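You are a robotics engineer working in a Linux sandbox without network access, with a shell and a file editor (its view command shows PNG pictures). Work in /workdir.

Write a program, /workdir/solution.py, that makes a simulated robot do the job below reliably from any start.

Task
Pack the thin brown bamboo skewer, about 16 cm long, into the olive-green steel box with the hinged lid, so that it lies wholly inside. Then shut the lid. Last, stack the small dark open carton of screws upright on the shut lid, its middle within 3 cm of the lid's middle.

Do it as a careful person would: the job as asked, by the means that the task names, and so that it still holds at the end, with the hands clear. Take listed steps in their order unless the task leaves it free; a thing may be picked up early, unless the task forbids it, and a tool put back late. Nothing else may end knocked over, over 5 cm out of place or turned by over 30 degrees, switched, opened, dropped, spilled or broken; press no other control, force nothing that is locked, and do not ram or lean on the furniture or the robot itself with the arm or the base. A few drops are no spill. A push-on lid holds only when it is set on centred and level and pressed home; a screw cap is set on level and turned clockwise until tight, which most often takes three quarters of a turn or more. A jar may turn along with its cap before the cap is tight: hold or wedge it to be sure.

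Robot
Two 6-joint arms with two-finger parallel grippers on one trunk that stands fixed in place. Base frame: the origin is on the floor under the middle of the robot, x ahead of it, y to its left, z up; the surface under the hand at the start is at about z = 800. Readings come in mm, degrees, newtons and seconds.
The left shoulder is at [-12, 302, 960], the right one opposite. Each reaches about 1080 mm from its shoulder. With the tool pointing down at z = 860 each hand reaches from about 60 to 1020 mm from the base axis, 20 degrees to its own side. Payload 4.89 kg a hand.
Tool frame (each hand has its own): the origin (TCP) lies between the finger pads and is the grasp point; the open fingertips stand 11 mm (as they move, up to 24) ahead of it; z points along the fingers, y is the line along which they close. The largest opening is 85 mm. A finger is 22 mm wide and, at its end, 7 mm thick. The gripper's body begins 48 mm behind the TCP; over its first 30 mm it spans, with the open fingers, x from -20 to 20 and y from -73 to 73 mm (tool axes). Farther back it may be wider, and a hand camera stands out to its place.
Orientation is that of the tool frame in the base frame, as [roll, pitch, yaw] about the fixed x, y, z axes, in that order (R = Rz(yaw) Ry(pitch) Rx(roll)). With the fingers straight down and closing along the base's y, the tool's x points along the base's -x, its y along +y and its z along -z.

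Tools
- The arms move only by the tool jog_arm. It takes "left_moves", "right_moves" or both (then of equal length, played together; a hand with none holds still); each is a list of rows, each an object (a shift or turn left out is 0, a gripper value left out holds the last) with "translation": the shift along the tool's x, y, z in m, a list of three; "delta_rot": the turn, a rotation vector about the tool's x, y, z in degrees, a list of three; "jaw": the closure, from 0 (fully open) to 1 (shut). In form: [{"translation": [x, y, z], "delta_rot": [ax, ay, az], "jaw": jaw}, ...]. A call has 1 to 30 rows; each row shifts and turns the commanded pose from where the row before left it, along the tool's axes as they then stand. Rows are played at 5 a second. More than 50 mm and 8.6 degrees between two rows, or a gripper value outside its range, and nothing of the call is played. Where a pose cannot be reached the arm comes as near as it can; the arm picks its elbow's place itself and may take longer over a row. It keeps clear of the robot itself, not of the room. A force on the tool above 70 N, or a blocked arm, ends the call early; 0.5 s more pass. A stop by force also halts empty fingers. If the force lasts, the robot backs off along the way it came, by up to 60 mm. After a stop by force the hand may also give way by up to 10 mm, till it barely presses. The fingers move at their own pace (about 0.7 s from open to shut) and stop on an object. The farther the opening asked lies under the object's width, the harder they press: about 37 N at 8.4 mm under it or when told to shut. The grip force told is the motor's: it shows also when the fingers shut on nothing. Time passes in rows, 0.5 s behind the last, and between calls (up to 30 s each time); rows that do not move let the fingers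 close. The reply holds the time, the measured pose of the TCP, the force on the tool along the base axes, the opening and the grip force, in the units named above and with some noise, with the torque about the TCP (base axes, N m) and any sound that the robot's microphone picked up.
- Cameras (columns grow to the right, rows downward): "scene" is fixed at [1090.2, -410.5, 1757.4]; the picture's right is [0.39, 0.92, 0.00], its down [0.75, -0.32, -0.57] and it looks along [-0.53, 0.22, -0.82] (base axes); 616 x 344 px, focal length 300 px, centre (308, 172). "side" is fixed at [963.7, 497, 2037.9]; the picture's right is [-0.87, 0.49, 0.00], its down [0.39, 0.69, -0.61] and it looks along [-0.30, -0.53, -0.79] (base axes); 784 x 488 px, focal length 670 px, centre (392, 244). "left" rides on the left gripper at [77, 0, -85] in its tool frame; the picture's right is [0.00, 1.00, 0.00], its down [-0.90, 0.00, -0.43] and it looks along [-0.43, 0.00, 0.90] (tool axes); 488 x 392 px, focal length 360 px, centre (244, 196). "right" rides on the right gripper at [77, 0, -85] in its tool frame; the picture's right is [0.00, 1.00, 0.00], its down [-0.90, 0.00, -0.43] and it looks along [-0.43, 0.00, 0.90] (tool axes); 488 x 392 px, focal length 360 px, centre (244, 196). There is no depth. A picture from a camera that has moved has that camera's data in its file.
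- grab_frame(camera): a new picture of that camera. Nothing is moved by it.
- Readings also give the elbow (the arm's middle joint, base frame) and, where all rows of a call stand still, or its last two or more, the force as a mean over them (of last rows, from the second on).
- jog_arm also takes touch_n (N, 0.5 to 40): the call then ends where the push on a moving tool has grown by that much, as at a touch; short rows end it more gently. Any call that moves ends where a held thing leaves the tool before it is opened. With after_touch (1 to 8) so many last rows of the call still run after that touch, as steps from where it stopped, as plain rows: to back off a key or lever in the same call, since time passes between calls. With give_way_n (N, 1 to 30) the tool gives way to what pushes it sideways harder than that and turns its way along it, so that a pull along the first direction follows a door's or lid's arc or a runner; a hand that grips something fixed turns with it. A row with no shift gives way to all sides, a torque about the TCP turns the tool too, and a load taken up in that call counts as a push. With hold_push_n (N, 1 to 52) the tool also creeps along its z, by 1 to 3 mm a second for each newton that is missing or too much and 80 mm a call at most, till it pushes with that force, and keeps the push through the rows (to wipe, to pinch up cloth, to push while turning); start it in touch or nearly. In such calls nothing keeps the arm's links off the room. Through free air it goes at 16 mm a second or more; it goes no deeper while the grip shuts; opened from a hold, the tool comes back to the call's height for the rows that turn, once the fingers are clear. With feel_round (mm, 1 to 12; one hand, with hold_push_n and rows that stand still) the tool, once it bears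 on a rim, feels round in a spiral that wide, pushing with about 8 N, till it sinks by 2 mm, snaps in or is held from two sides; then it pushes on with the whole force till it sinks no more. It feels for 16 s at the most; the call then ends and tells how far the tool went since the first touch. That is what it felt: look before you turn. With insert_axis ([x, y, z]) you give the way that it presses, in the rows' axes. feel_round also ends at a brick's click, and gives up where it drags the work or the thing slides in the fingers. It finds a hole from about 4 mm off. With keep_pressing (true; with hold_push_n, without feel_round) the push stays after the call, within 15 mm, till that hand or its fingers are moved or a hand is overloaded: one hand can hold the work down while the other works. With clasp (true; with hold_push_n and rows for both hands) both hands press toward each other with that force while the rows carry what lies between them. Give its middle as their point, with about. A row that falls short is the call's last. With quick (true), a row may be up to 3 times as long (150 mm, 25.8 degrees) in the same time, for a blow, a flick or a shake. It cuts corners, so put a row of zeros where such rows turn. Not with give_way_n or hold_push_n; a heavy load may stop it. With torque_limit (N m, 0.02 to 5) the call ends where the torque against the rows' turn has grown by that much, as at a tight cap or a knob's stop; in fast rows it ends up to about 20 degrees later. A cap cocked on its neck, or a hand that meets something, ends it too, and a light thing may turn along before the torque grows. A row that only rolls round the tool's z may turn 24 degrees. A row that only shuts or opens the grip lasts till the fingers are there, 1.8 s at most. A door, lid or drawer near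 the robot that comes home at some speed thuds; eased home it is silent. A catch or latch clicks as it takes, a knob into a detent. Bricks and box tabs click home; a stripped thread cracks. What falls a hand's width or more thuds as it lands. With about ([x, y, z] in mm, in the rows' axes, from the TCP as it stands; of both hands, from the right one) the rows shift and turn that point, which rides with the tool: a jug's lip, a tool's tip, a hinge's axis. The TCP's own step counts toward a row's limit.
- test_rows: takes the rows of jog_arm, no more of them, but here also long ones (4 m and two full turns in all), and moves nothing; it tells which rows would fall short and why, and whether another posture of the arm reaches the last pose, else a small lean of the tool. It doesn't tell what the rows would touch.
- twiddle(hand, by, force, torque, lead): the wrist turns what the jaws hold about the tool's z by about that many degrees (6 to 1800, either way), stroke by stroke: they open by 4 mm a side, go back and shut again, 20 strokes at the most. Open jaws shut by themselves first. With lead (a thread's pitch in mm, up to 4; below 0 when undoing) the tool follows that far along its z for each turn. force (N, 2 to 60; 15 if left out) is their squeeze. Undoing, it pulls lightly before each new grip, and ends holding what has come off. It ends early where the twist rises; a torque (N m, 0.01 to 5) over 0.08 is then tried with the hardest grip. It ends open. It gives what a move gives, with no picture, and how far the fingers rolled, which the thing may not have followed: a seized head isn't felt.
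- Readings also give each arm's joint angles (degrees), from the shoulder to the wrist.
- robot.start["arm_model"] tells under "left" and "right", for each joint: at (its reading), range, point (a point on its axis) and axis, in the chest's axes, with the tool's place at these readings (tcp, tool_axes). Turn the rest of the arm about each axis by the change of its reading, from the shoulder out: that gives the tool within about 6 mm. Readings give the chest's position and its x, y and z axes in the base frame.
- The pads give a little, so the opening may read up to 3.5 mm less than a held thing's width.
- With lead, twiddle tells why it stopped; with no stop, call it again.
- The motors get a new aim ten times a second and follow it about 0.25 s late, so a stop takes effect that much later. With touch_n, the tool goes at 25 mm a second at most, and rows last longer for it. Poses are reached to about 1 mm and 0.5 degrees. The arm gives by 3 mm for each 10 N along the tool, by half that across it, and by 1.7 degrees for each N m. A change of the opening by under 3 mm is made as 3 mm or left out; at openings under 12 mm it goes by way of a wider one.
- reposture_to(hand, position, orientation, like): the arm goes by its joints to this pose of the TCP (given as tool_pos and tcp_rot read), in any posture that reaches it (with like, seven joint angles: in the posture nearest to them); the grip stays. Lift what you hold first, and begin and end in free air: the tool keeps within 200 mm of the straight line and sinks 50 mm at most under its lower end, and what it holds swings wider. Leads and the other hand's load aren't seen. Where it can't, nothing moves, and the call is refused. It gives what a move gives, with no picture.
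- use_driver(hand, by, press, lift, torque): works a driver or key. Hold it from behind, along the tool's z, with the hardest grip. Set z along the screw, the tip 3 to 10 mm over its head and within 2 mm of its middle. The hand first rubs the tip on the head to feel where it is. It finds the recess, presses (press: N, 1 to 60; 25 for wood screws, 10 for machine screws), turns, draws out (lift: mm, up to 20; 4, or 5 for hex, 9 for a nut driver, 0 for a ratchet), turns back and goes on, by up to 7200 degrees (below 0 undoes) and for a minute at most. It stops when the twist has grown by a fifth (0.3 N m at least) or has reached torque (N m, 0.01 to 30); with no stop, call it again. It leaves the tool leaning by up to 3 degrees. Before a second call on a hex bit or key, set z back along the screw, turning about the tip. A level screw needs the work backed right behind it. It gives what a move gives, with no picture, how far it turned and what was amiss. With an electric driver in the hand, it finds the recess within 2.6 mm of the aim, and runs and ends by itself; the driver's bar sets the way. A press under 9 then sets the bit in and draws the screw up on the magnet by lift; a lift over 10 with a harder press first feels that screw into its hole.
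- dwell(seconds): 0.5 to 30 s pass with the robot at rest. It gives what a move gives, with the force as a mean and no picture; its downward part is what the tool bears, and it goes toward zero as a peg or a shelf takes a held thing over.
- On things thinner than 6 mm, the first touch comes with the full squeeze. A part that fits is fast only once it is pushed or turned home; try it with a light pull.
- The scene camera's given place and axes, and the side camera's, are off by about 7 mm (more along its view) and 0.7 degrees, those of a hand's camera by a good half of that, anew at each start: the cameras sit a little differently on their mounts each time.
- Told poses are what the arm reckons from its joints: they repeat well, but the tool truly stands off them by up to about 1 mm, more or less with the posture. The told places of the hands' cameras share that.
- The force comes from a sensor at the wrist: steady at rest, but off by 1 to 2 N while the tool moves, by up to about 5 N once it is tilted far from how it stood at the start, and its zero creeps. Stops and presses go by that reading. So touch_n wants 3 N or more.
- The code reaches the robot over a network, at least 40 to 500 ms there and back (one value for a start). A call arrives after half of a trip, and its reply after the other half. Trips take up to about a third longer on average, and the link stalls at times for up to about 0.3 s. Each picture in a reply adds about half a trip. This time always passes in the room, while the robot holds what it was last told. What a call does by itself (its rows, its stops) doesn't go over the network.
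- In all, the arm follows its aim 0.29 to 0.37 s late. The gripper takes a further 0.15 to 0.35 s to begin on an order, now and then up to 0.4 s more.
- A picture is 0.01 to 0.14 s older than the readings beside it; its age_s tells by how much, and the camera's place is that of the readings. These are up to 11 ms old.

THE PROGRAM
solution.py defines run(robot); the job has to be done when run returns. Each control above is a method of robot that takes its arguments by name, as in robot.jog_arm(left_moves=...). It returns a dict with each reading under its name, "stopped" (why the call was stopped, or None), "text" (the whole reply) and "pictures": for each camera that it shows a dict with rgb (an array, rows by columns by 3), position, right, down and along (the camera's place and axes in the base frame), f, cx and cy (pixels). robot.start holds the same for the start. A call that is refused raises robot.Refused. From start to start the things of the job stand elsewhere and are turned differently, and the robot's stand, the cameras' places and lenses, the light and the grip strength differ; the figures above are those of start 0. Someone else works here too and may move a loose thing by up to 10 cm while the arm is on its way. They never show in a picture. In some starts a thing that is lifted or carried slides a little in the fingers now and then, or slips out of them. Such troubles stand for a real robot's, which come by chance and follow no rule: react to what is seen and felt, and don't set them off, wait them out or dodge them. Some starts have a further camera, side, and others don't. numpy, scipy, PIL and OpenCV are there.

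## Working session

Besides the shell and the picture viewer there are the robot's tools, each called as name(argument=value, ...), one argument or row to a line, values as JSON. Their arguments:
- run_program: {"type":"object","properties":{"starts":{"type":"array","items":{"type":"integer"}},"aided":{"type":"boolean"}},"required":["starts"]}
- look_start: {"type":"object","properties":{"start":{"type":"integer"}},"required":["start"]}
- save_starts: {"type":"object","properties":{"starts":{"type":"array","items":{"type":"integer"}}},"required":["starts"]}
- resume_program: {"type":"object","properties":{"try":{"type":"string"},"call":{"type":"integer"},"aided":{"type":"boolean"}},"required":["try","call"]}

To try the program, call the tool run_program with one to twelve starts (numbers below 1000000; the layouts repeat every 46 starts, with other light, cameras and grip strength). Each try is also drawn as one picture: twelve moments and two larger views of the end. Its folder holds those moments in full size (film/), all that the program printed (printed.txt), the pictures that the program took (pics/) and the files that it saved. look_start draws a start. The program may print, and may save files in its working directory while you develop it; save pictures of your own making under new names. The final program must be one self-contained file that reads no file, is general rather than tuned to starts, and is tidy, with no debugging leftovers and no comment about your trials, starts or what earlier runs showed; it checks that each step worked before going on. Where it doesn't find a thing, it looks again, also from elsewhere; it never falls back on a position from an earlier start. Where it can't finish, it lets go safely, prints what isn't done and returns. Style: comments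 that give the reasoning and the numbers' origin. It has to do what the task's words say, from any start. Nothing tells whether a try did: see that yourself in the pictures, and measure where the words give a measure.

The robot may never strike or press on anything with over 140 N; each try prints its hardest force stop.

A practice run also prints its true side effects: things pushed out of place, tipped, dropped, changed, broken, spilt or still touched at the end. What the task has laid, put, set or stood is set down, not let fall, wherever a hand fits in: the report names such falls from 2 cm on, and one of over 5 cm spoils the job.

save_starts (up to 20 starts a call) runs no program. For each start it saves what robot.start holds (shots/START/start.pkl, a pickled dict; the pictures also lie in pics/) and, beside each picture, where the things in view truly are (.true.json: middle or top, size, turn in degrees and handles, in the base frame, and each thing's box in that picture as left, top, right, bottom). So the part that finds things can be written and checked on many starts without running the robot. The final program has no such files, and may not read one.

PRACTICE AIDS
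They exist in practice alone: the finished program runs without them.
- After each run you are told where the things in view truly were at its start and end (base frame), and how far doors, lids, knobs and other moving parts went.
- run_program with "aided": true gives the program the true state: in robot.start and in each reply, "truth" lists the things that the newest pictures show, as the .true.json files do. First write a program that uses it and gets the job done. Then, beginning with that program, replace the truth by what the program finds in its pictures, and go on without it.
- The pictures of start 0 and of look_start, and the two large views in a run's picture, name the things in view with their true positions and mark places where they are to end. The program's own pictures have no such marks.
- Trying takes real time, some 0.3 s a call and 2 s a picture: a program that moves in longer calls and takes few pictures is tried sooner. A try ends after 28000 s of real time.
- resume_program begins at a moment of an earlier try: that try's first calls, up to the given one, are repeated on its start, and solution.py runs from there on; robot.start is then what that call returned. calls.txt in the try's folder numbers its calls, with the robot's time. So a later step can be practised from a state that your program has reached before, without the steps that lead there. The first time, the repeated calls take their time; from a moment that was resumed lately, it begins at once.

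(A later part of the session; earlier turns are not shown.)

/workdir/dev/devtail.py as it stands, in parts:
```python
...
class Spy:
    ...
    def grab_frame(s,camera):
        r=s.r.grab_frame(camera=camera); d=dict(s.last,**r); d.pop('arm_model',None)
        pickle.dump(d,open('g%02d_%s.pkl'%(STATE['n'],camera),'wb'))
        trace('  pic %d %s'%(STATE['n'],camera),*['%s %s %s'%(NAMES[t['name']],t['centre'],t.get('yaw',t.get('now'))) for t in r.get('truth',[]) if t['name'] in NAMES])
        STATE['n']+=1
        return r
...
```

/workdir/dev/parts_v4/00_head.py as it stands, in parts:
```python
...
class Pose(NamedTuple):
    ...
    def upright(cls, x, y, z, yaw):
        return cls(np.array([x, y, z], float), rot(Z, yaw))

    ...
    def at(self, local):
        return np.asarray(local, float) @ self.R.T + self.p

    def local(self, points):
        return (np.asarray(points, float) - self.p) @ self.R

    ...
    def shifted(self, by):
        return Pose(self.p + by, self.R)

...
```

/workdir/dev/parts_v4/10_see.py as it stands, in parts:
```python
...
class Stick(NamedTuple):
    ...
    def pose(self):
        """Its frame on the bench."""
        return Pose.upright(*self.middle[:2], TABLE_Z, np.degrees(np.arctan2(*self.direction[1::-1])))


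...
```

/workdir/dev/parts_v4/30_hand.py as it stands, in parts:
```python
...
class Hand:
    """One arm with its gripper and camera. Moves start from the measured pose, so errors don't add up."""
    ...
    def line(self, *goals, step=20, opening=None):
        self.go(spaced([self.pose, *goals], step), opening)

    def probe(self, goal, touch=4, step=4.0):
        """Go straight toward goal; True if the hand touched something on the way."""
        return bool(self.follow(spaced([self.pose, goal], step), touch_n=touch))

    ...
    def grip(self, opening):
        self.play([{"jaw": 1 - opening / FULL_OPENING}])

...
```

```bash
cd /workdir/dev; sed -n 350,700p parts/40_job.py
```

```text
        for spot in self.bare_spots()[:12]:
            if self.plan_take(cargo, pose, both_ways(spot), self.box_obstacles()) and handy(spot):
                trace('relay', spot)
                self.carry(cargo, pose, lambda: both_ways(spot), self.box_obstacles)
                return True
        return False

    def take(self, cargo, hand, take, held, path):
        """Take the thing and lift it. Returns the hand and the thing's pose in the tool frame."""
        trace('take', hand.side, take, held.inverse)
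        self.tried.append((hand, take))
        self.travel(hand, path, FULL_OPENING)
        above = path[-1]
        (self.close_on_skewer if cargo is SKEWER else self.close_on_carton)(hand, take, held, above)
        hand.grip(0)
        trace('width', hand.opening)
        if not hand.closed_on(cargo.width):
            hand.grip(cargo.opening)        # before rising, lest something else comes along
            raise Setback(f"the fingers missed the {cargo.name}")
        self.cargo, self.taken_at, hand.load = cargo, hand.pose, carried(cargo.balls, held)
        hand.line(hand.pose.shifted(12 * Z), step=5)
        hand.line(Pose(above.p, hand.pose.R), step=15)
        self.check_hold(hand)
        return hand, held

    def check_hold(self, hand):
        if not hand.holds(self.cargo.width):
            raise Setback(f"the {self.cargo.name} has slipped out")

    def close_on_skewer(self, hand, take, held, above):
        """Bring the open fingertips down on the bench on both sides of the skewer."""
        def sink(goal, step):
            if hand.probe(goal, touch=6, step=step):
                self.blocked.append(goal.p)
                raise Setback("a finger met something beside the skewer")

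        sink(take.toward(above, 0.3), 5)
        expected = take @ held
        sticks = [stick for stick in find_sticks(hand.look(), TABLE_Z + 3, expected.p, 110)
                  if np.abs(expected.local(stick.ends)[:, 1]).max() < 15]
        trace('last', [(stick.pose, stick.length, stick.closed) for stick in sticks])
        if not sticks:
            raise Setback("the skewer is no longer where it was seen")
        # From so near, its line and the end by the fingers show to a millimetre or two.
        ends = expected.local(sticks[0].ends)
        near = np.argmin(np.linalg.norm(sticks[0].ends - take.p, axis=1))
        (x, y, _), slope = ends[near], np.divide(*(ends[1] - ends[0])[1::-1])
        slide = x - np.copysign(SKEWER_LENGTH / 2 - 1, held.inverse.p[0]) if sticks[0].closed[near] else 0
        correction = Pose.upright(slide, y + slope * (slide - x), 0, np.degrees(np.arctan(slope)))
        slant, take = 0.3 * (above.p - take.p), expected @ correction @ held.inverse
        hand.line(take.shifted(slant), step=10)
        hand.grip(SKEWER.opening)
        sink(take.shifted(12 * Z), 4)
        # Pads that don't bear on the bench ride over so thin a thing.
        if not hand.bear_down(22, 2.0):
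            raise Setback("the fingers didn't reach the bench")

    def close_on_carton(self, hand, take, held, above):
        """Bring the open fingers down on both sides of the carton."""
        hand.line(take.toward(above, 0.7))
        expected = take @ held
        carton, support = fit_carton(hand.look(), expected)
        trace('last', carton, support)
        if support < RIM_SUPPORT or np.abs(carton.at(RIM) - expected.at(RIM)).max() > 20:
            raise Setback("the carton is no longer where it was seen")
        slant, take = 0.35 * (above.p - take.p), carton @ held.inverse
        hand.line(take.shifted(slant), step=10)
        if (hand.probe(take.shifted(35 * Z)) or hand.probe(take)) and hand.pose.p[2] > take.p[2] + 6:
            raise Setback("a finger met something beside the carton")

    def put(self, hand, cargo, held, goals, fixtures):
        """Set the held thing down at one of goals(), which follow the box if that is moved."""
        sure = not self.over_box(goals()[0].p)
        for _ in range(3):
            plan = self.plan_put(hand, cargo, held, goals(), fixtures())
            if plan is None:
                raise Setback(f"the {hand.side} arm can't set the {cargo.name} down")
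            put, path = plan
            self.travel(hand, path)
            self.check_hold(hand)
            if sure or self.refit_box(self.look_past(hand, held)):
                break
            # A full view tells whether the box was moved or only showed badly.
            before = self.box
            self.find_box()
            sure = flat_distance(before.p, self.box.p) < 10
        else:
            raise Setback("the box could not be made out under the hand")
        put = min((goal @ held.inverse for goal in goals()), key=lambda pose: np.linalg.norm(pose.R - put.R))
        above = Pose(np.r_[put.p[:2], hand.pose.p[2]], put.R)
        hand.line(above, put.shifted(45 * Z), step=16)
        # The carton weighs 6 N, which the lid has to take over; the skewer weighs next to nothing.
        touched = hand.bear_down(55, 1.0 if cargo is SKEWER else 5.0)
        trace('touch', hand.pose, put)
        # A thing that has slid in the fingers touches early, but not as early as on the handle (31 mm) or
        # the rim. The carton's taper tells of a longer slide: 3 mm for each mm that the fingers have closed.
        if not touched or hand.pose.p[2] > put.p[2] + 24 + 3 * max(cargo.width - hand.opening, 0):
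            raise Setback(f"the {cargo.name} didn't come down where it should")
        self.release(hand, hand.pose @ held)
        hand.line(Pose(hand.pose.p + 45 * Z, put.R), above, step=12)

    def look_past(self, hand, held):
        view = hand.look()
        if self.cargo is CARTON:
            view.mask((hand.pose @ held).at(corners(Z * CARTON_HALF[2], CARTON_HALF + 1)))
        return view

    def release(self, hand, pose):
        if self.cargo is SKEWER:
            hand.follow([hand.pose.shifted(1.5 * Z)])       # so that the tips don't drag on the floor
        hand.grip(max(self.cargo.width + 8, 14))
        self.last_seen[self.cargo.name] = Pose.upright(*pose.p[:2], self.level(pose.p), pose.yaw)
        self.cargo, hand.load = None, None

    def level(self, point):
        return TABLE_Z + (LID_TOP if self.box and not self.lid_angle and self.over_box(point) else 0)

    # ------------------------------------------------------------------------- sliding
    def slide(self, cargo, pose, handy):
        """Slide the thing along its length, out from beside the box, till it is handy. False if no hand can."""
        view, (first, half_width) = self.look_at(pose.p, 420), cargo.lane
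        for distance, way in itertools.product(range(40, 181, 20), both_ways(pose)):
            lane = way.at(lattice(first + np.arange(0, distance, 5), np.arange(-half_width, half_width + 1, 5), [0]))
            moved = way.shifted(distance * way.R[:, 0])
            if not (view and view.bare(lane) and handy(moved)):
                continue
            for pusher, hand in itertools.product(cargo.pushers, sorted(self.hands, key=self.change_cost)):
                begin = way @ pusher
                end = begin.shifted((distance + PUSH_GAP) * way.R[:, 0])
                stroke = [begin.shifted(RISE * Z), begin, *spaced([begin, end], 40), end.shifted(RISE * Z)]
                path = (hand.chain.can_follow(stroke, hand_balls(0), self.obstacles(hand), 5)
                        and self.route(hand, stroke[0], 0))
                if path:
                    trace('slide', hand.side, begin, end)
                    self.travel(hand, path, 0)
                    (self.drag_skewer if cargo is SKEWER else self.push_carton)(hand, begin, end)
                    self.last_seen[cargo.name] = moved
                    hand.line(hand.pose.shifted(RISE * Z), step=10)
                    return True
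        return False

    @staticmethod
    def drag_skewer(hand, begin, end):
        if hand.probe(begin.shifted(10 * Z), touch=6) or not hand.bear_down(16, 2.0):
            raise Setback("the fingertips didn't come down on the skewer")
        trace('pressed', hand.pose, begin, hand.force)
        # A jolt may end the stroke early; the next look tells how far the skewer has come.
        hand.probe(hand.pose.shifted(end.p - begin.p), touch=20)
        trace('dragged', hand.pose, hand.force)

    @staticmethod
    def push_carton(hand, begin, end):
        hand.line(begin.shifted(60 * Z))
        if hand.probe(begin) or hand.probe(end, touch=20):
            raise Setback("something is in the way of sliding the carton")
        hand.line(end.shifted(10 * unit(begin.p - end.p)), step=10)       # off its wall before rising

    # ------------------------------------------------------------------------- the lid
    def plan_swing(self, angles):
        """The hand, its grip on the handle and its way there, so that it can follow the lid through the angles."""
        def cost(hand, side, open_lean, shut_lean, pitch):
            grasp = handle_grip(self.box, angles[0], side, open_lean, shut_lean, pitch)
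            return (1.5 * (30 - open_lean) + abs(shut_lean) / 3 + 0.7 * abs(pitch)
                    + 8 * self.change_cost(hand) + 20 * self.retry_cost(hand, grasp))

        options = sorted(itertools.product(self.hands, (1, -1), (30, 22, 15), (0, 20, -20), (0, 15, -15, 30)),
                         key=lambda option: cost(*option))
        for hand, *grip in options:
            arc = [handle_grip(self.box, angle, *grip) for angle in angles]
            before, after = (pose.shifted(-70 * pose.R[:, 2]) for pose in (arc[0], arc[-1]))
            stroke = [before, *arc[::3], after]
            path = (hand.chain.can_follow(stroke, hand_balls(HANDLE_OPENING), self.robot_obstacles(hand), 5)
                    and self.route(hand, before, HANDLE_OPENING))
            if path:
                return hand, grip, path
        raise Setback("no arm can follow the lid's handle")

    def swing_lid(self, goal):
        """Lead the lid by its handle to the angle goal, since it would slam if it were let fall."""
        angles = np.linspace(self.lid_angle, goal, 29)
        hand, grip, path = self.plan_swing(angles)
        trace('swing', hand.side, grip)
        self.tried.append((hand, handle_grip(self.box, angles[0], *grip)))
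        self.travel(hand, path, HANDLE_OPENING)
        # From here the lid shows edge on, so this view is no better than the one before.
        if not self.refit_box(hand.look(), trust=0.3):
            raise Setback("the box is no longer where it was seen")
        arc = [handle_grip(self.box, angle, *grip) for angle in angles]
        if not hand.can_reach(arc):
            raise Setback(f"the {hand.side} arm would fall short half way round")
        hand.line(arc[0].shifted(-35 * arc[0].R[:, 2]), step=12)
        if hand.probe(arc[0]) and np.linalg.norm(hand.pose.p - arc[0].p) > 6:
            raise Setback("a finger met the lid or its handle")
        hand.grip(0)
        trace('width', hand.opening, hand.force)
        if not hand.closed_on(2 * BAR_RADIUS):
            hand.grip(HANDLE_OPENING)
            raise Setback("the fingers missed the handle")
        if not hand.follow(arc[1:-1], touch_n=15):
            # The last degrees go by touch. The bar may have crept between the pads, so the aim lies beyond.
            hand.probe(handle_grip(self.box, goal + 2 if goal else -6, *grip), 10, step=0.7)
        trace('swung', hand.pose, arc[-1], hand.force)
        gaps = [np.linalg.norm(hand.pose.p - pose.p) for pose in arc]
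        stuck = gaps[-1] > max(7, gaps[-2])
        if stuck:
            hand.follow(arc[np.argmin(gaps)::-1], touch_n=15)       # back to where it rests by itself
        hand.grip(HANDLE_OPENING)
        if stuck:
            raise Setback("something stops the lid")
        self.lid_angle = goal
        self.back_off(hand)

    def set_lid(self, goal):
        """Open or shut the lid unless it is so already, and see that it is."""
        self.find_box()
        if bool(self.lid_angle) != bool(goal):
            self.swing_lid(goal)
            self.find_box()
        if bool(self.lid_angle) != bool(goal):
            raise Setback(f"the lid is still {'shut' if goal else 'open'}")

    # ------------------------------------------------------------------------- the three steps
    def pack(self):
        """Lay the skewer along the middle of the box's floor, and see that it lies there."""
        def goals():
            return both_ways(self.box.shifted(BOX_FLOOR * Z))

        def fixtures():
            # The closed hand just fits between the long walls, along the box and in its middle.
            half = [BOX_WALL / 2, *BOX_HALF[1:]]
            ends = [block(self.box, [sign * (BOX_HALF[0] - half[0]), 0, half[2]], half) for sign in (-1, 1)]
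            return ends + lid_obstacles(self.box, self.lid_angle)

        def handy(skewer):
            now, self.lid_angle = self.lid_angle, self.lid_angle or LID_OPEN      # planned for the open box
            plan = self.plan_take(SKEWER, skewer, goals(), fixtures())
            self.lid_angle = now
            return plan is not None

        def packed(skewer):
            # Looked at from above, an end that lay on the rim would seem to be beyond the floor's edge.
            return self.over_box(skewer.at(np.outer((-1, 1), X) * (SKEWER_LENGTH / 2 - 8)))

        self.set_lid(LID_OPEN)
        skewer = self.find_skewer()
        if packed(skewer):
            return
        skewer = self.fetch(SKEWER, skewer, self.find_skewer, handy)
        # Behind the box the open lid bars the way: it reaches 125 mm from the middle, and a wrist needs 150 more.
        if self.box.local(skewer.p)[1] > 0 and flat_distance(skewer.p, self.box.p) < 275 and not handy(skewer):
            self.shut()
            self.fetch(SKEWER, self.find_skewer(), self.find_skewer, handy)
            self.set_lid(LID_OPEN)
            skewer = self.find_skewer()
        self.carry(SKEWER, skewer, goals, fixtures)
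        if not packed(self.find_skewer()):
            raise Setback("the skewer isn't inside the box")

    def shut(self):
        self.set_lid(0.0)

    def stack(self):
        """Stand the carton on the lid beside the handle, and see that it is near enough to the middle."""
        def goals():
            return both_ways(self.box @ Pose.upright(0, STACK_OFFSET, LID_TOP, 0))

        def handy(carton):
            return self.plan_take(CARTON, carton, goals(), []) is not None

        def stacked(carton):
            return carton.p[2] > TABLE_Z + LID_TOP / 2 and flat_distance(carton.p, self.box.p) < STACK_TOLERANCE

        if self.setbacks:
            self.shut()
        carton = self.find_carton()
        if stacked(carton):
            return
        self.carry(CARTON, self.fetch(CARTON, carton, self.find_carton, handy), goals, list)
        if not stacked(self.find_carton()):
            raise Setback("the carton isn't on the lid's middle")

    # ------------------------------------------------------------------------- after a setback
    @staticmethod
    def back_off(hand):
        """Draw the hand back along its fingers, the way it came, till it is over all low things."""
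        distance = max(70.0, CLUTTER_Z + 50 - hand.pose.p[2])
        hand.follow(spaced([hand.pose, hand.pose.shifted(-distance * hand.pose.R[:, 2])], 12))

    def recover(self):
        """Get the working hand empty and clear; what it still holds goes back to where it was taken."""
        hand = next((h for h in self.hands if h.load is not None), self.active)
        if self.cargo:
            hand.grip(0)        # after a slip the fingers need time to shut
        if self.cargo and not hand.holds(self.cargo.width):
            point = hand.pose.p
            self.last_seen[self.cargo.name] = Pose.upright(*point[:2], self.level(point), hand.pose.yaw)
            self.cargo, hand.load = None, None
        if hand and hand.pose.p[2] < TABLE_Z + 230:
            self.back_off(hand)
        if self.cargo:
            over = self.taken_at.shifted(30 * Z)
            path = self.route(hand, hand.chain.lifted(over, 100, 40), self.cargo.width)
            if path:
                self.travel(hand, path)
                hand.line(over)
            if not hand.bear_down(hand.pose.p[2] - TABLE_Z, 1.0):
                raise Setback(f"the {self.cargo.name} can't be set down")
            self.release(hand, hand.pose)
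            self.back_off(hand)

    def attempt(self, step):
        """Do the step, with new tries after setbacks. Returns the last setback, or None when it is done."""
        trouble, self.setbacks = None, 0
        while self.setbacks < TRIES:
            try:
                if trouble:
                    self.recover()
                step()
                return None
            except Setback as setback:
                print(f"Setback: {setback}.")
                trouble, self.setbacks = setback, self.setbacks + 1
        return trouble

    def leave(self):
        if self.setbacks == TRIES:
            self.recover()
        for hand in self.hands:
            self.park(hand)


def run(robot):
    """Do the three steps in their order, then take both arms out of the way."""
    job = Job(robot)
    steps = {"pack the skewer": job.pack, "shut the lid": job.shut, "stack the carton": job.stack}
    for number, step in enumerate(steps.values()):
        trouble = job.attempt(step)
        if trouble:
            print(f"Not done, because {trouble}: {', '.join(list(steps)[number:])}.")
            break
    else:
        print("Done: the skewer is packed, the lid shut and the carton stacked on it.")
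    try:
        job.leave()
    except Setback as setback:
        print(f"The arms are not at rest: {setback}.")
```

```bash
cd /workdir/dev; cat parts/10_see.py
```

```text
# ----------------------------------------------------------------------------- seeing
def ramp(value, zero, one):
    return np.clip((value - zero) / (one - zero), 0, 1)


def bench_white(rgb):
    """Colour of the white bench in this picture: the brighter half of its nearly grey pixels."""
    px = rgb[::4, ::4].reshape(-1, 3) + 1.0
    warmth, light = px[:, 0] / px[:, 2], px[:, 1] / np.percentile(px[:, 1], 97)
    # The camera's cast may be as strong as a colour, so grey is what the least warm bright things
    # show. The wooden floor is 1.6 times as warm as that.
    grey = px[(warmth < 1.25 * np.percentile(warmth[light > 0.6], 15)) & (light > 0.3)]
    return np.median(grey[grey.mean(1) >= np.median(grey.mean(1))], axis=0)


class View:
    """One picture with its camera, and maps of the colours that matter."""

    def __init__(self, picture, shift=np.zeros(3), blockers=()):
        """shift corrects the camera's place; blockers are convex solids in front of the lens."""
        self.camera = Pose(np.asarray(picture["position"], float) + shift,
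                           np.column_stack([picture[k] for k in ("right", "down", "along")]))
        self.f, self.centre = picture["f"], np.array([picture["cx"], picture["cy"]]) - 0.5
        rgb = cv2.GaussianBlur(np.asarray(picture["rgb"], np.float32), (0, 0), 0.7)
        # Dividing by the bench's white takes out exposure and colour cast.
        rgb = ((rgb + 4) / (bench_white(rgb) + 4)).astype(np.float32)
        self.light = np.ascontiguousarray(rgb[..., 1])
        red, blue = np.log(rgb[..., 0] / self.light), np.log(rgb[..., 2] / self.light)
        # In log ratios to green, (red, blue) is about (-0.04, -0.25) for the olive paint,
        # (0.25, -0.4) for bamboo and the wooden floor, and (0, 0) for all grey things.
        self.olive = (ramp(blue, -0.04, -0.14) * ramp(red, 0.12, 0.05) * ramp(red, -0.22, -0.14)
                      * ramp(self.light, 0.9, 0.75))
        # In deep shadow, as on the box's inner walls, the ratios are mere grain.
        self.brown = np.clip(np.minimum(red, -0.8 * blue), 0, 0.3) * ramp(self.light, 0.06, 0.16)
        self.dark = ramp(self.light, 0.8, 0.5)
        self.grey = ramp(np.hypot(red, blue), 0.2, 0.1)
        # Shadows on the bench are soft; bright steel is as grey, but it has edges.
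        smooth = cv2.morphologyEx(self.light, cv2.MORPH_GRADIENT, np.ones((5, 5))) < 0.15
        self.bench = self.grey * smooth * (self.light > 0.55)
        self.free = np.ones(self.light.shape, np.float32)
        for solid in blockers:
            self.mask(solid)

    def mask(self, solid):
        cv2.fillConvexPoly(self.free, cv2.convexHull(np.int32(self.project(solid))), 0)

    def project(self, points):
        c = self.camera.local(points)
        return self.centre + self.f * c[..., :2] / np.maximum(c[..., 2:], 1.0)

    def pixels(self, image, uv):
        """Bilinear values of image at the pixel places uv; 0 outside the picture."""
        flat = np.clip(uv, -10, 10000).reshape(-1, 2).astype(np.float32)
        rows = np.resize(flat, (len(flat) // 1000 + 1, 1000, 2))    # remap wants a 2-d block
        values = cv2.remap(np.float32(image), rows, None, cv2.INTER_LINEAR)
        return values.ravel()[:len(flat)].reshape(uv.shape[:-1])

    def sample(self, image, points):
        return self.pixels(image, self.project(points))

    def sees(self, points):
        return self.sample(self.free, points) > 0.99

    def bare(self, points):
        """Whether all the points show as white bench, if need be in shadow."""
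        return self.sample(self.free * self.bench, points).min() > 0.6


def outline(view, solids):
    """Points on the visible silhouette of the convex solids, and its outward picture normals."""
    flat = [view.project(s).astype(np.float32) for s in solids]
    hulls = [cv2.convexHull(uv, returnPoints=False).ravel() for uv in flat]
    points, normals = [np.zeros((0, 3))], [np.zeros((0, 2))]
    for k, (solid, uv, hull) in enumerate(zip(solids, flat, hulls)):
        others = [flat[m][hulls[m]] for m in range(len(solids)) if m != k]
        for i, j in zip(hull, np.roll(hull, -1)):
            count = min(int(np.linalg.norm(uv[j] - uv[i]) / 5), 60)      # a point in 5 pixels
            if count < 2:
                continue
            normal = unit([uv[j, 1] - uv[i, 1], uv[i, 0] - uv[j, 0]])
            normal *= np.sign(normal @ (uv[i] - uv.mean(0)))
            edge = np.linspace(solid[i], solid[j], count + 2)[1:-1]
            beyond = view.project(edge) + 3 * normal
            keep = view.pixels(view.free, beyond) * view.pixels(view.free, beyond - 6 * normal) > 0.99
            for other in others:
                keep &= [cv2.pointPolygonTest(other, tuple(b), False) < 0 for b in beyond]
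            points.append(edge[keep])
            normals.append(np.tile(normal, (keep.sum(), 1)))
    return np.vstack(points), np.vstack(normals)


def step_edge(view, image):
    """Edge measure: how much higher image is just inside the outline than just outside it."""
    return lambda uv, normals, gap: view.pixels(image, uv - gap * normals) - view.pixels(image, uv + gap * normals)


def rim_edge(view):
    """Edge measure: how much lighter it is on the outline, which may be a thin line, than inside it."""
    def measure(uv, normals, gap):
        line = np.max([view.pixels(view.light, uv + k * (gap - 1) * normals) for k in (-1, -0.5, 0, 0.5, 1)], axis=0)
        return line - view.pixels(view.light, uv - (1.3 * gap + 2) * normals)
    return measure


def contrast(view, edge, points, normals, gap):
    """The edge measure at each point of an outline, taken gap pixels wide; 0 where it is hidden."""
    uv = view.project(points)
    seen = view.pixels(view.free, uv + gap * normals) * view.pixels(view.free, uv - gap * normals)
    return seen * edge(uv, normals, gap)


def fit_outline(view, edge, shape, pose, span, enough):
    """Slide and turn an upright thing by up to about span till its outline lies on edges.

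    shape(pose) gives its convex solids; a contrast over enough counts no more. Returns the pose,
    and the contrast and place in the thing's frame of each point of the outline.
    """
    step = span / 4
    per_mm = view.f / max(view.camera.local(np.vstack(shape(pose)))[:, 2].mean(), 50.0)
    for reach in (4, 2, 2, 2, 2, 2):
        points, normals = outline(view, shape(pose))
        if len(points) < 12:
            return pose, np.zeros(0), np.zeros((0, 3))
        gap = np.clip(0.8 * step * per_mm, 1.2, 8)       # wide enough to bridge a step of the search
        ticks = np.arange(-reach, reach + 1) * step
        yaws = np.degrees(ticks / np.linalg.norm((points - pose.p)[:, :2], axis=1).max())
        shifts = lattice(ticks, ticks, [0])
        moved = spun(points - pose.p, yaws)[:, None] + (pose.p + shifts)[None, :, None]
        # Each direction of edge gets about the same say, or one long edge would outvote two short ones.
        weights = 1 / (8 + ((normals @ normals.T) ** 4).sum(1))
        score = np.clip(contrast(view, edge, moved, normals, gap), -0.1, enough) @ weights
        i, j = np.unravel_index(score.argmax(), score.shape)
        pose = Pose(pose.p + shifts[j], rot(Z, yaws[i]) @ pose.R)
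        step /= 2
    points, normals = outline(view, shape(pose))
    return pose, contrast(view, edge, points, normals, 1 + 1.6 * per_mm), pose.local(points)


def finger_solids(tool, opening):
    """All that the two fingers may hide from the hand's camera, with 4 mm to spare."""
    inner, tip = opening / 2 - 4, tip_length(opening) + 4
    pad = lattice((-PAD_HALF_WIDTH - 4, PAD_HALF_WIDTH + 4), (inner, inner + PAD_THICKNESS + 12), (tip - 25, tip))
    finger = np.vstack([pad, lattice((-20, 20), (inner - 12, 75), (-45,))])
    return [tool.at(finger * [1, sign, 1]) for sign in (-1, 1)]


def camera_shift(picture, tool, opening):
    """Error of the hand camera's told place, in tool axes, from where the open finger pads show.

    The mount is off by some 4 mm, as much as the play of the grasps. Returns the shift and the
    share of the pads' outline that was found.
    """
    view = View(picture)
    # Three edges of each pad stand out against the background: across the tip, along the tip and
    # down the far side. The tip is rounded, so it shows about 2 mm short.
    half, tip = opening / 2, tip_length(opening) - 2
    edges = [((9.5, half + 1.5, tip), (9.5, half + 5.5, tip), 10), ((7, half, tip), (-7, half, tip), 10),
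             ((-PAD_HALF_WIDTH, half, tip - 3), (-PAD_HALF_WIDTH, half, tip - 26), 14)]
    points, normals = [], []
    for (a, b, count), mirror in itertools.product(edges, ([1, -1, 1], [1, 1, 1])):
        points.append(tool.at(np.linspace(a, b, count) * mirror))
        (u0, v0), (u1, v1) = view.project(points[-1][[0, -1]])
        normals.append(np.tile(unit([v1 - v0, u0 - u1]) * np.sign(b[1] - a[1] or -1) * mirror[1], (count, 1)))
    points, normals = np.vstack(points), np.vstack(normals)
    edge, shift = step_edge(view, -view.light), np.zeros(3)
    # While the steps are coarse, any clear edge counts in full; the last ones climb to its steepest place.
    for step, reach, enough in ((1.5, 7, 0.25), (0.7, 2, 0.25), (0.35, 3, 1.0), (0.17, 3, 1.0)):
        ticks = np.arange(-reach, reach + 1) * step
        shifts = shift + lattice(ticks, ticks, ticks)
        found = contrast(view, edge, points - (shifts @ tool.R.T)[:, None], normals, 1 + 2 * step)
        best = np.clip(found, -0.1, enough).mean(1).argmax()
        shift = shifts[best]
    return shift, np.mean(found[best] > 0.1)


def agreed(views, image_of, points):
    """Mean of image_of(view) at the points over the views that show them; 0 where none does."""
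    seen = sum(v.sees(points).astype(float) for v in views)
    return sum(v.sample(image_of(v) * v.free, points) for v in views) / np.maximum(seen, 1)


def best_places(score_at, seeds, yaws, apart, least):
    """Up to four distinct poses that score_at(places, yaw) rates over least, best first."""
    score = np.array([score_at(seeds, yaw) for yaw in yaws]) if len(seeds) else np.zeros(0)
    found = []
    while len(found) < 4 and score.size and score.max() > least:
        i, j = np.unravel_index(score.argmax(), score.shape)
        found.append(Pose.upright(*seeds[j], yaws[i]))
        alike = np.cos(np.radians(yaws - yaws[i])) > np.cos(np.radians(apart[1]))
        score[np.outer(alike, np.linalg.norm(seeds - seeds[j], axis=1) < apart[0])] = 0
    return found


def bench_grid(step, z):
    return lattice(np.arange(*REACH[0], step), np.arange(*REACH[1], step), [z])


def box_solids(box, angle):
    return [box.at(corners(Z * BOX_HALF[2], BOX_HALF)),
            lid_frame(box, angle).at(corners(LID_MIDDLE, LID_HALF))]


def guess_box(views, angle):
    """Rough poses of the box, best first: where its body and lid would be olive in all views."""
    body = lattice((-92, -46, 0, 46, 92), (-52, 0, 52), (8, 45, 80))
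    plate = LID_MIDDLE + lattice((-92, -46, 0, 46, 92), (-52, -20, 20, 50), (0,))
    model = np.vstack([body, lid_frame(Pose(np.zeros(3), np.eye(3)), angle).at(plate)])
    grid = bench_grid(10, TABLE_Z)
    core = agreed(views, lambda v: v.olive, grid[:, None] + lattice((-25, 25), (-25, 25), (30, 60))).mean(1)
    seeds = grid[core > max(0.25, 0.6 * core.max())]

    def score_at(places, yaw):
        return agreed(views, lambda v: v.olive, places[:, None] + model @ rot(Z, yaw).T).mean(1)

    return best_places(score_at, seeds, np.arange(0, 360, 6), (150, 60), 0.3)


class BoxFit(NamedTuple):
    pose: Pose
    lid_angle: float
    support: float      # the share of the outline that shows as an edge, at the ends or the sides if less there


def fit_box(view, box, angle, span):
    """Fit the box, known to about span and with its lid at angle, to a near view."""
    # Olive parts it from the floor; darkness from the bench where glare washes the colour out.
    edge = step_edge(view, 0.6 * view.olive + 0.8 * np.clip(1 - view.light, 0, 0.7))
    box, found, local = fit_outline(view, edge, lambda pose: box_solids(pose, angle), box, span, 0.5)
    # Ends and sides count apart: the sides alone would fit a box that was slid lengthwise.
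    ends = np.abs(local[:, 0]) > BOX_HALF[0] - 0.1
    shares = [ramp(found[part], 0.06, 0.2).mean() for part, least in ((ends, 20), (~ends, 8)) if part.sum() >= least]
    return BoxFit(box, angle, min(shares) if len(found) >= 30 else 0.0)


def lid_stands(view, box):
    """Whether it is olive where an open lid would jut out past the shut box, on either long side."""
    shut = cv2.convexHull(np.float32(view.project(np.vstack(box_solids(box, 0)))))
    for way in both_ways(box):
        plate = lid_frame(way, LID_OPEN).at(LID_MIDDLE + lattice(np.arange(-95, 96, 10), np.arange(-55, 56, 10), [0]))
        beyond = view.sees(plate) & [cv2.pointPolygonTest(shut, tuple(uv), True) < -4 for uv in view.project(plate)]
        if beyond.any() and view.sample(view.olive, plate[beyond]).mean() > 0.3:
            return True
    return False


def fit_box_and_lid(view, box):
    """Fits for a box that is known only roughly, and whose lid may be open or shut."""
    wide, shut = (fit_box(view, box, angle, 24) for angle in (LID_OPEN, 0.0))
    # The body of the open box has nearly the outline of the shut one, so that alone proves nothing.
    fits = [wide] if lid_stands(view, shut.pose) else [wide, shut]
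    if 0.25 < wide.support < 0.85:
        # Near upright the hinge's friction holds the lid, so it needn't be at its stop.
        others = (fit_box(view, box, angle, 24) for angle in LID_OPEN - np.arange(4, 17, 4))
        fits += [fit for fit in others if fit.support > wide.support + 0.15]
    return fits


def guess_carton(views):
    """Rough poses of dark grey things of the carton's size with bare bench round them, best first."""
    inside = lattice((-42, -14, 14, 42), (-22, 0, 22), (10, 40))
    around = np.vstack([lattice((-45, -15, 15, 45), (-50, 50), (0,)), lattice((-70, 70), (-25, 0, 25), (0,))])
    grid = bench_grid(8, TABLE_Z)
    core = agreed(views, lambda v: v.dark * v.grey, grid[:, None] + lattice((-12, 12), (-12, 12), (10, 40)))
    seeds = grid[core.mean(1) > 0.55]

    def score_at(places, yaw):
        turned = rot(Z, yaw).T
        full = agreed(views, lambda v: v.dark * v.grey, places[:, None] + inside @ turned).mean(1)
        # The thing itself hides the bench behind it, so one view that shows it bare is enough.
        bare = np.max([v.sample(1 - v.dark * v.grey, places[:, None] + around @ turned) for v in views], axis=0)
        return full * bare.mean(1) ** 2

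    return best_places(score_at, seeds, np.arange(0, 180, 15), (70, 180), 0.3)


def seek_rim(view, rough):
    """The pose on rough's level and within 140 mm of it at which most of a rim shows round a dark inside.

    Every place and turn is tried, since the carton's dark shape runs together with shadows and the box.
    """
    size, reach, options = 200, 140, []
    ticks = np.arange(-size, size + 1.0)
    plan = view.sample(view.light, rough.at(level_grid(ticks, RIM[0, 2])))      # from above, a pixel for a mm
    for yaw in range(-90, 90, 3):
        light = cv2.warpAffine(plan, cv2.getRotationMatrix2D((size, size), -yaw, 1), plan.shape)
        line, score = cv2.dilate(light, np.ones((3, 3))), 0
        for axis, sign in itertools.product((0, 1), (-1, 1)):
            inside = np.roll(light, 4 * sign, axis)
            step = np.clip(line - inside, 0, 0.2) * (inside < INSIDE_LIGHT)     # a strong side makes up for no other
            side = cv2.blur(step, np.roll((int(1.8 * RIM_HALF[1 - axis]) | 1, 1), axis))
            score += np.roll(side, -sign * int(RIM_HALF[axis]), axis)
        score = score[size - reach:size + reach, size - reach:size + reach]
        place = np.array(np.unravel_index(score.argmax(), score.shape)) - reach
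        options.append((score.max(), rough.turned(Z, yaw) @ Pose.upright(*place, 0, 0)))
    return max(options, key=lambda option: option[0])[1]


def fit_carton(view, rough):
    """The carton's pose near rough, and the share of its pale rim that shows; 0 if it is some other thing."""
    carton, found, _ = fit_outline(view, rim_edge(view), lambda pose: [pose.at(RIM)], seek_rim(view, rough), 8, 0.35)
    across, border = np.arange(-8, 3.1, 0.5), []
    for quarter in range(4):
        out, length = np.roll(RIM_HALF, quarter)
        strip = lattice(out + across, np.linspace(-0.85, 0.85, 30) * length, [RIM[0, 2]])
        strip = carton.turned(Z, 90 * quarter).at(strip).reshape(len(across), -1, 3)
        seen = view.sees(strip).all(0)
        if seen.mean() < 0.5:
            return carton, 0.0
        light = view.sample(view.light, strip[:, seen])
        # Each side of the rim is one straight line, so it outlasts a median along it; chance edges don't.
        # It is some 0.27 of the bench's light over the inside, and a third of that at the worst.
        profile = np.median(light, axis=1)
        if profile[across >= -3].max() - profile[across <= -4].mean() < 0.075:
            return carton, 0.0
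        border.extend(light[(across >= -5) & (across <= -3)].ravel())
    # Ragged dark things have edges everywhere too, but the bench shows through them; the box isn't grey.
    grey = view.sample(view.grey, carton.at(level_grid(np.arange(-22, 23, 2), RIM[0, 2]))).mean()
    return carton, np.mean(found > 0.08) if np.percentile(border, 90) < INSIDE_LIGHT and grey > 0.4 else 0.0


class Stick(NamedTuple):
    """A straight brown stretch: its two ends, and for each whether it was seen to end there."""
    ends: np.ndarray
    closed: tuple

    @property
    def length(self):
        return np.linalg.norm(self.ends[1] - self.ends[0])

    def misfit(self):
        """How unlike the whole skewer it is, in mm. The point tapers out of sight, by 8 mm as a rule."""
        return abs(self.length - (SKEWER_LENGTH - 8)) + 16 * self.closed.count(False)

    @property
    def middle(self):
        return self.ends.mean(0)

    @property
    def direction(self):
        return unit(self.ends[1] - self.ends[0])

    @property
    def pose(self):
        """Its frame on the bench."""
        return Pose.upright(*self.middle[:2], TABLE_Z, np.degrees(np.arctan2(*self.direction[1::-1])))


def trace_stick(view, start, direction):
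    """Follow a thin, level brown line that passes near start."""
    along, across = np.arange(-200.0, 201.0), np.arange(-6, 6.1, 0.5)
    for _ in range(3):
        sideways = np.cross(Z, direction)
        strip = start + along[:, None, None] * direction + across[:, None] * sideways
        brown = view.sample(view.brown, strip)
        flank = np.maximum(brown[:, :3].mean(1), brown[:, -3:].mean(1))
        ridge = np.maximum(brown - flank[:, None], 0)
        seen = view.sees(strip[:, 8:17]).all(1)
        height = ridge[:, 6:19].max(1) * seen
        level = np.percentile(height[np.abs(along) < 25], 75)
        if level < 0.04:
            return None
        # Glare may break the line for a few mm; longer gaps end it.
        on = cv2.morphologyEx(np.uint8(height > 0.35 * level)[:, None], cv2.MORPH_CLOSE, np.ones((9, 1))).ravel()
        runs = np.split(np.flatnonzero(on), np.flatnonzero(np.diff(np.flatnonzero(on)) > 1) + 1)
        run = max(runs, key=lambda r: np.sum(np.abs(along[r]) < 40))
        if len(run) < 25:
            return None
        weight = ridge[run] ** 2
        offset = weight @ across / (weight.sum(1) + 1e-9)
        slope, intercept = np.polyfit(along[run], offset, 1, w=height[run] + 1e-6)
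        ends = np.array([start + s * direction + (intercept + slope * s) * sideways for s in along[run[[0, -1]]]])
        start, direction = ends.mean(0), unit(ends[1] - ends[0])
    if np.percentile(np.abs(offset - intercept - slope * along[run]), 85) > 1.2:
        return None                                        # bent like a wire
    if np.median(flank[run]) > 0.1:
        return None                                        # a joint or grain of the wooden floor
    closed = (bool(seen[max(run[0] - 6, 0)]), bool(seen[min(run[-1] + 6, len(along) - 1)]))
    return Stick(ends, closed)


def find_sticks(view, z, centre, radius):
    """Thin straight brown lines at height z within radius of centre, the skewer's length first."""
    plane = level_grid(np.arange(-radius, radius, 1.5), z) + [*centre[:2], 0]
    brown = view.sample(view.brown * view.free, plane)
    # A top-hat 13 mm wide keeps thin lines and drops wide brown things such as the floor.
    thin = cv2.morphologyEx(brown, cv2.MORPH_TOPHAT, cv2.getStructuringElement(cv2.MORPH_ELLIPSE, (9, 9)))
    count, labels, stats, _ = cv2.connectedComponentsWithStats(np.uint8(thin > 0.05))
    sticks = []
    for k in range(1, count):
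        if np.hypot(*stats[k, 2:4]) * 1.5 < 30:
            continue
        points = plane[labels == k]
        direction = np.linalg.svd(points - points.mean(0), full_matrices=False)[2][0]
        stick = trace_stick(view, points.mean(0), direction)
        if stick and 50 < stick.length < SKEWER_LENGTH + 20:
            sticks.append(stick)
    return sorted(sticks, key=Stick.misfit)
```

```bash
cd /workdir/dev; cat build.py mkexp.py mkinj.sh inj2.py ed.py; echo ------; cat exp6.py; echo -----; cat exp_tail.py | head -60; ls ../runs | tail -40
```

```text
import glob,sys,re
src=''.join(open(f).read() for f in sorted(glob.glob('/workdir/dev/parts/*.py')))
if len(sys.argv)>1 and sys.argv[1]=='final':
    src=''.join(l for l in src.splitlines(True) if not re.match(r'\s*trace\(',l))
else:
    src+=open('/workdir/dev/devtail.py').read()
open('/workdir/solution.py','w').write(src)
import glob,sys
src=''.join(open(f).read() for f in sorted(glob.glob('/workdir/dev/parts/*.py')))
open('/workdir/solution.py','w').write(src+'\n'+sys.argv[2]+'\n'+open(sys.argv[1]).read())
cd /workdir/dev && python3 build.py && echo "$2" >> /workdir/solution.py && cat $1 >> /workdir/solution.py && python3 -c "import ast;ast.parse(open('/workdir/solution.py').read())"

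# ---- fault injection: the skewer leaves the fingers near the box
_put=Job.put; DONE=[]
def put(s,hand,cargo,held,goals,fixtures):
    if cargo is SKEWER and not DONE and s.over_box(goals()[0].p):
        DONE.append(1)
        rng=np.random.default_rng([SEED,int(abs(s.robot.start['left_tool_pos'][0])*10)])
        _,path=s.plan_put(hand,cargo,held,goals(),fixtures()); s.travel(hand,path)
        now=hand.pose@held
        for _ in range(30):
            want=np.array([rng.uniform(-50,50),rng.choice(YS)+rng.uniform(-10,10),0])
            p=s.box.at(want)
            if p[0]>EDGE(s)+35: break
        up=hand.pose.shifted((1075-now.p[2])*Z)
        hand.line(up,up.shifted((p-now.p)*[1,1,0]).headed(up.yaw+rng.uniform(-10,10)))
        trace('INJECT drop',want.round())
        hand.grip(14)
        raise Setback('injected drop')
    return _put(s,hand,cargo,held,goals,fixtures)
Job.put=put
def EDGE(s): return FIRST[0]-518
FIRST=[]
_fs=Job.find_skewer
def fs(s):
    p=_fs(s); FIRST.append(p.p[0]); return p
Job.find_skewer=fs
Job.leave=_leave
def sub(part,*pairs):
    import glob
    p=glob.glob('/workdir/dev/parts/%s*'%part)[0]; s=open(p).read()
    for a,b in zip(pairs[::2],pairs[1::2]):
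        assert s.count(a)==1,(s.count(a),a)
        s=s.replace(a,b)
    open(p,'w').write(s)
def between(part,a,b,new):
    import glob
    p=glob.glob('/workdir/dev/parts/%s*'%part)[0]; s=open(p).read()
    assert s.count(a)==1,(s.count(a),a)
    i=s.index(a); j=s.index(b,i+1)
    open(p,'w').write(s[:i]+new+s[j:])
------

def trace(*a): pass
def run(robot):
    job=Job(robot)
    def tr(hand):
        return [t for t in robot.grab_frame(camera=hand.side).get('truth',[]) if t['name']=='long bamboo skewer'][0]
    job.find_box(); sk=job.find_skewer()
    goal=Pose.upright(*GOAL,800,90)
    plan=job.plan_take(SKEWER,sk,both_ways(goal),job.box_obstacles())
    hand,held=job.take(SKEWER,*plan); job.put(hand,SKEWER,held,lambda:both_ways(goal),job.box_obstacles)
    R0=hand.pose.R
    for along in ALONGS:
        hand.line(Pose(np.r_[np.array(GOAL)+R0[:2,0]*30,1000],R0),opening=85)
        t=tr(hand); sk=Pose.upright(*t['centre'][:2],800,t['yaw'])      # +x is the blunt end
        ways=both_ways(Pose(sk.at([along,0,24.8]),pointing_down(sk.R[:,0])))
        take=min(ways,key=lambda p:np.linalg.norm(p.R-R0)); s=np.sign(take.R[:,0]@sk.R[:,0]*along)
        hand.line(take.shifted(15*Z),opening=18); hand.bear_down(25,2.0); hand.grip(0)
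        out='along %d w%.1f F%.0f '%(along,hand.opening,robot.grab_frame(camera=hand.side).get(hand.side+'_grasp_force',0))
        try:
            hand.line(hand.pose.shifted(13*Z),step=5)
            A=hand.pose.at([9*s,0,22]); p0=hand.pose
            def lean(a):
                R=p0.R@rot(Y,s*a); return Pose(A-R@[9*s,0,22],R)
            for a in (9,18,27):
                hand.follow([lean(a-6),lean(a-3),lean(a)]); out+=' a%d w%.1f f%.1f'%(a,hand.opening,hand.force[2])
            hand.follow([lean(a) for a in (20,13,6,0)])
            t=tr(hand); out+=' %s %s'%(hand.pose.local(t['centre']).round(1),(np.array(t['foot_top_z'])-hand.pose.p[2]).round(1))
            hand.line(hand.pose.shifted(-11*Z),step=4)
        except Setback as e: out+=' DROP'
        hand.grip(18); print(out)
-----

def trace(*a): pass
def run(robot):
    hand=Hand(robot,"right")
    def tr(r): return [t for t in r.get('truth',[]) if t['name']=='long bamboo skewer']
    sk=Pose.upright(*SKP)
    for along in ALONGS:
        grip=grip_at((along,0,2),0,(0,0,tip_length(4)-2)); take=sk@grip
        hand.line(take.shifted(30*Z),opening=18)
        hand.bear_down(40,2.0); z0=hand.pose.p[2]; hand.grip(0)
        print('along',along,'width',hand.opening,'z',z0,hand.pose.p[2],hand.force)
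        out=[]; base=hand.pose.shifted(LIFT*Z)
        try:
            hand.line(base,step=10)
            for k in range(N):
                hand.line(base.shifted(60*Z),base,step=20)
                g=robot.grab_frame(camera='right')
                for t in tr(g):
                    out.append('%.1f/%d'%(t['foot_top_z'][0]-hand.pose.p[2],t['foot_top_z'][1]-t['foot_top_z'][0]))
            hand.bear_down(LIFT+10,1); hand.grip(18)
        except Setback as e: out.append('DROP')
        print(' '.join(out))
        hand.line(take.shifted(70*Z),opening=85)
        t=tr(robot.grab_frame(camera='right'))
        if not t: break
        yaw=t[0]['yaw']; yaw=(yaw-SKP[3]+90)%180-90+SKP[3]
        sk=Pose.upright(*t[0]['centre'][:2],800,yaw); print(sk.p,yaw)
060_start50628
060_start56234
060_start59800
060_start59847
060_start59894
061_start62175
061_start62222
061_start62269
061_start62316
061_start62363
061_start62410
061_start62457
061_start62504
061_start62551
061_start62598
061_start62645
061_start62692
062_start61000
062_start61047
062_start61094
062_start62739
062_start62786
062_start62833
062_start62880
062_start62927
062_start62974
062_start63021
062_start63068
062_start63115
063_start61141
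063_start61188
063_start61235
063_start61282
063_start61329
063_start61376
063_start61423
063_start61470
063_start61517
063_start61564
063_start61611
```

```bash
cd /workdir/runs; ls 063_start61282 063_start61282/pics | head -80; cat 063_start61282/printed.txt; cat 063_start61282/calls.txt | cut -c1-200 | sed -n 30,60p
```

```text
063_start61282:
calls.txt
film
film.png
pics
printed.txt
solution.py

063_start61282/pics:
000_left.json
000_left.png
000_right.json
000_right.png
000_scene.json
000_scene.png
000_side.json
000_side.png
004_left.json
004_left.png
007_left.json
007_left.png
009_left.json
009_left.png
015_right.json
015_right.png
039_right.json
039_right.png
043_right.json
043_right.png
062_left.json
062_left.png
066_left.json
066_left.png
068_left.json
068_left.png
072_left.json
072_left.png
085_left.json
085_left.png
087_left.json
087_left.png
091_left.json
091_left.png
100_left.json
100_left.png
111_left.json
111_left.png
Setback: what the hand held has slipped out.
Done: the skewer is packed, the lid shut and the carton stacked on it.
30 75.3 s jog_arm
31 80.2 s jog_arm
32 80.3 s grab_frame
33 81.4 s jog_arm
34 83.3 s jog_arm
35 85.7 s jog_arm
36 87.8 s jog_arm
37 88.8 s jog_arm
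38 90.1 s jog_arm
39 91.5 s jog_arm
40 94.0 s jog_arm
41 99.1 s jog_arm
42 100.0 s jog_arm
43 102.0 s jog_arm
44 107.7 s jog_arm
45 111.1 s jog_arm
46 111.2 s grab_frame
47 119.5 s jog_arm
48 122.1 s jog_arm
49 122.2 s grab_frame
50 124.2 s jog_arm
51 124.3 s grab_frame
52 132.9 s jog_arm
53 134.8 s jog_arm
54 134.9 s grab_frame
55 135.1 s test_rows
56 136.5 s jog_arm
57 139.0 s jog_arm
58 140.4 s jog_arm
59 148.9 s jog_arm
60 154.9 s jog_arm
```

```bash
cd /workdir/dev; cat devtail.py; cat > exp7.py <<'EOF'

def trace(*a): pass
Hand.view_of=lambda s,r:None
def run(robot):
    hand=Hand(robot,"left")
    tr=robot.grab_frame(camera='scene').get('truth',[])
    for t in tr:
        if 'box' in t['name'] or 'skewer' in t['name']: print(t)
    b=[t for t in tr if 'steel' in t['name'] or 'ammo' in t['name'] or 'olive' in t['name']]
    box=Pose.upright(*BOX)
    print('hand',box.local(hand.pose.p).round(1),hand.opening,(box.R.T@hand.pose.R).round(2))
    home=hand.pose.shifted(5*Z)
    home=Pose(box.at([-30,0,box.local(home.p)[2]]),home.R)
    hand.line(hand.pose.shifted(5*Z),home,step=5)
    for opening in (14,24,34,44,54):
        hand.grip(opening)
        out='opening %.1f force %s'%(hand.opening,hand.force.round(1))
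        for sign in (1,-1):
            t=hand.probe(home.shifted(sign*25*box.R[:,1]),touch=3,step=2)
            out+='  y %.1f (%s)'%(box.local(hand.pose.p)[1],t)
            hand.line(home,step=5)
        print(out)
    for t in robot.grab_frame(camera='scene').get('truth',[]):
        if 'box' in t['name'] or 'skewer' in t['name']: print(t)
EOF
python3 mkexp.py exp7.py "BOX=(527,434,800,-10)"; grep -n "" ../runs/060_start30/calls.txt | sed -n 20,28p
```

```text
# ---- development only
import pickle, time
LOG=[]; STATE={'n':0}
def fmt(a):
    if isinstance(a,Pose):
        e=Rotation.from_matrix(a.R).as_euler('xyz',degrees=True)
        return '(%.1f %.1f %.1f|%.0f %.0f %.1f)'%(*a.p,*e)
    if isinstance(a,(list,tuple)): return '['+' '.join(map(fmt,a))+']'
    if isinstance(a,(float,np.floating)): return '%.2f'%a
    return str(a)
def trace(*a): LOG.append('%s %s'%(STATE.get('clock'),' '.join(map(fmt,a))))
NAMES={'long bamboo skewer':'sk','steel battery box':'box','battery box lid':'lid','box of wood screws':'ct'}
class Spy:
    def __init__(s,robot): s.r=robot; s.start=robot.start; s.Refused=robot.Refused; s.last=dict(robot.start)
    def jog_arm(s,**k):
        r=s.r.jog_arm(**k); s.last.update(r); STATE['clock']=r['clock']
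        h=[l for l in r['text'].split('\n') if l.startswith('heard') or 'out of reach' in l or 'lean' in l]
        if 'out of reach' in r['text']: trace('   q',r['left_joint angles'],r['right_joint angles'])
        if h or (r['stopped'] and 'as was asked' not in r['stopped']): trace('   !!',h,r['stopped'])
        return r
    def test_rows(s,**k):
        r=s.r.test_rows(**k); trace('   test',r['text']); return r
    def grab_frame(s,camera):
        r=s.r.grab_frame(camera=camera); d=dict(s.last,**r); d.pop('arm_model',None)
        pickle.dump(d,open('g%02d_%s.pkl'%(STATE['n'],camera),'wb'))
        trace('  pic %d %s'%(STATE['n'],camera),*['%s %s %s'%(NAMES[t['name']],t['centre'],t.get('yaw',t.get('now'))) for t in r.get('truth',[]) if t['name'] in NAMES])
        STATE['n']+=1
        return r
_run=run
def run(robot):
    t=time.process_time()
    try: _run(Spy(robot))
    finally:
        trace('cpu',time.process_time()-t)
        open('log.txt','w').write('\n'.join(LOG)+'\n')
_leave=Job.leave
def leave(s):
    h,p=s.tried[0]; s.look_at(np.r_[p.p[:2]+[20,-25],800],330); _leave(s)
Job.leave=leave
_run2=run
def run(robot):
    P=robot.start.setdefault('pictures',{})
    if len(P)<3:
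        for side in ('left','right'):
            if robot.start[side+'_grip_width']<80: robot.start.update(robot.jog_arm(**{side+'_moves':[{'jaw':0}]}))
        P={}
        for c in ('left','right','scene'): P.update(robot.grab_frame(camera=c)['pictures'])
        robot.start['pictures']=P
    _run2(robot)
20:20 53.4 s jog_arm
21:21 58.4 s jog_arm
22:22 59.7 s jog_arm
23:23 61.2 s jog_arm
24:24 63.0 s jog_arm
25:25 68.1 s jog_arm
26:26 70.5 s jog_arm
27:27 71.1 s grab_frame
28:28 73.2 s jog_arm
```

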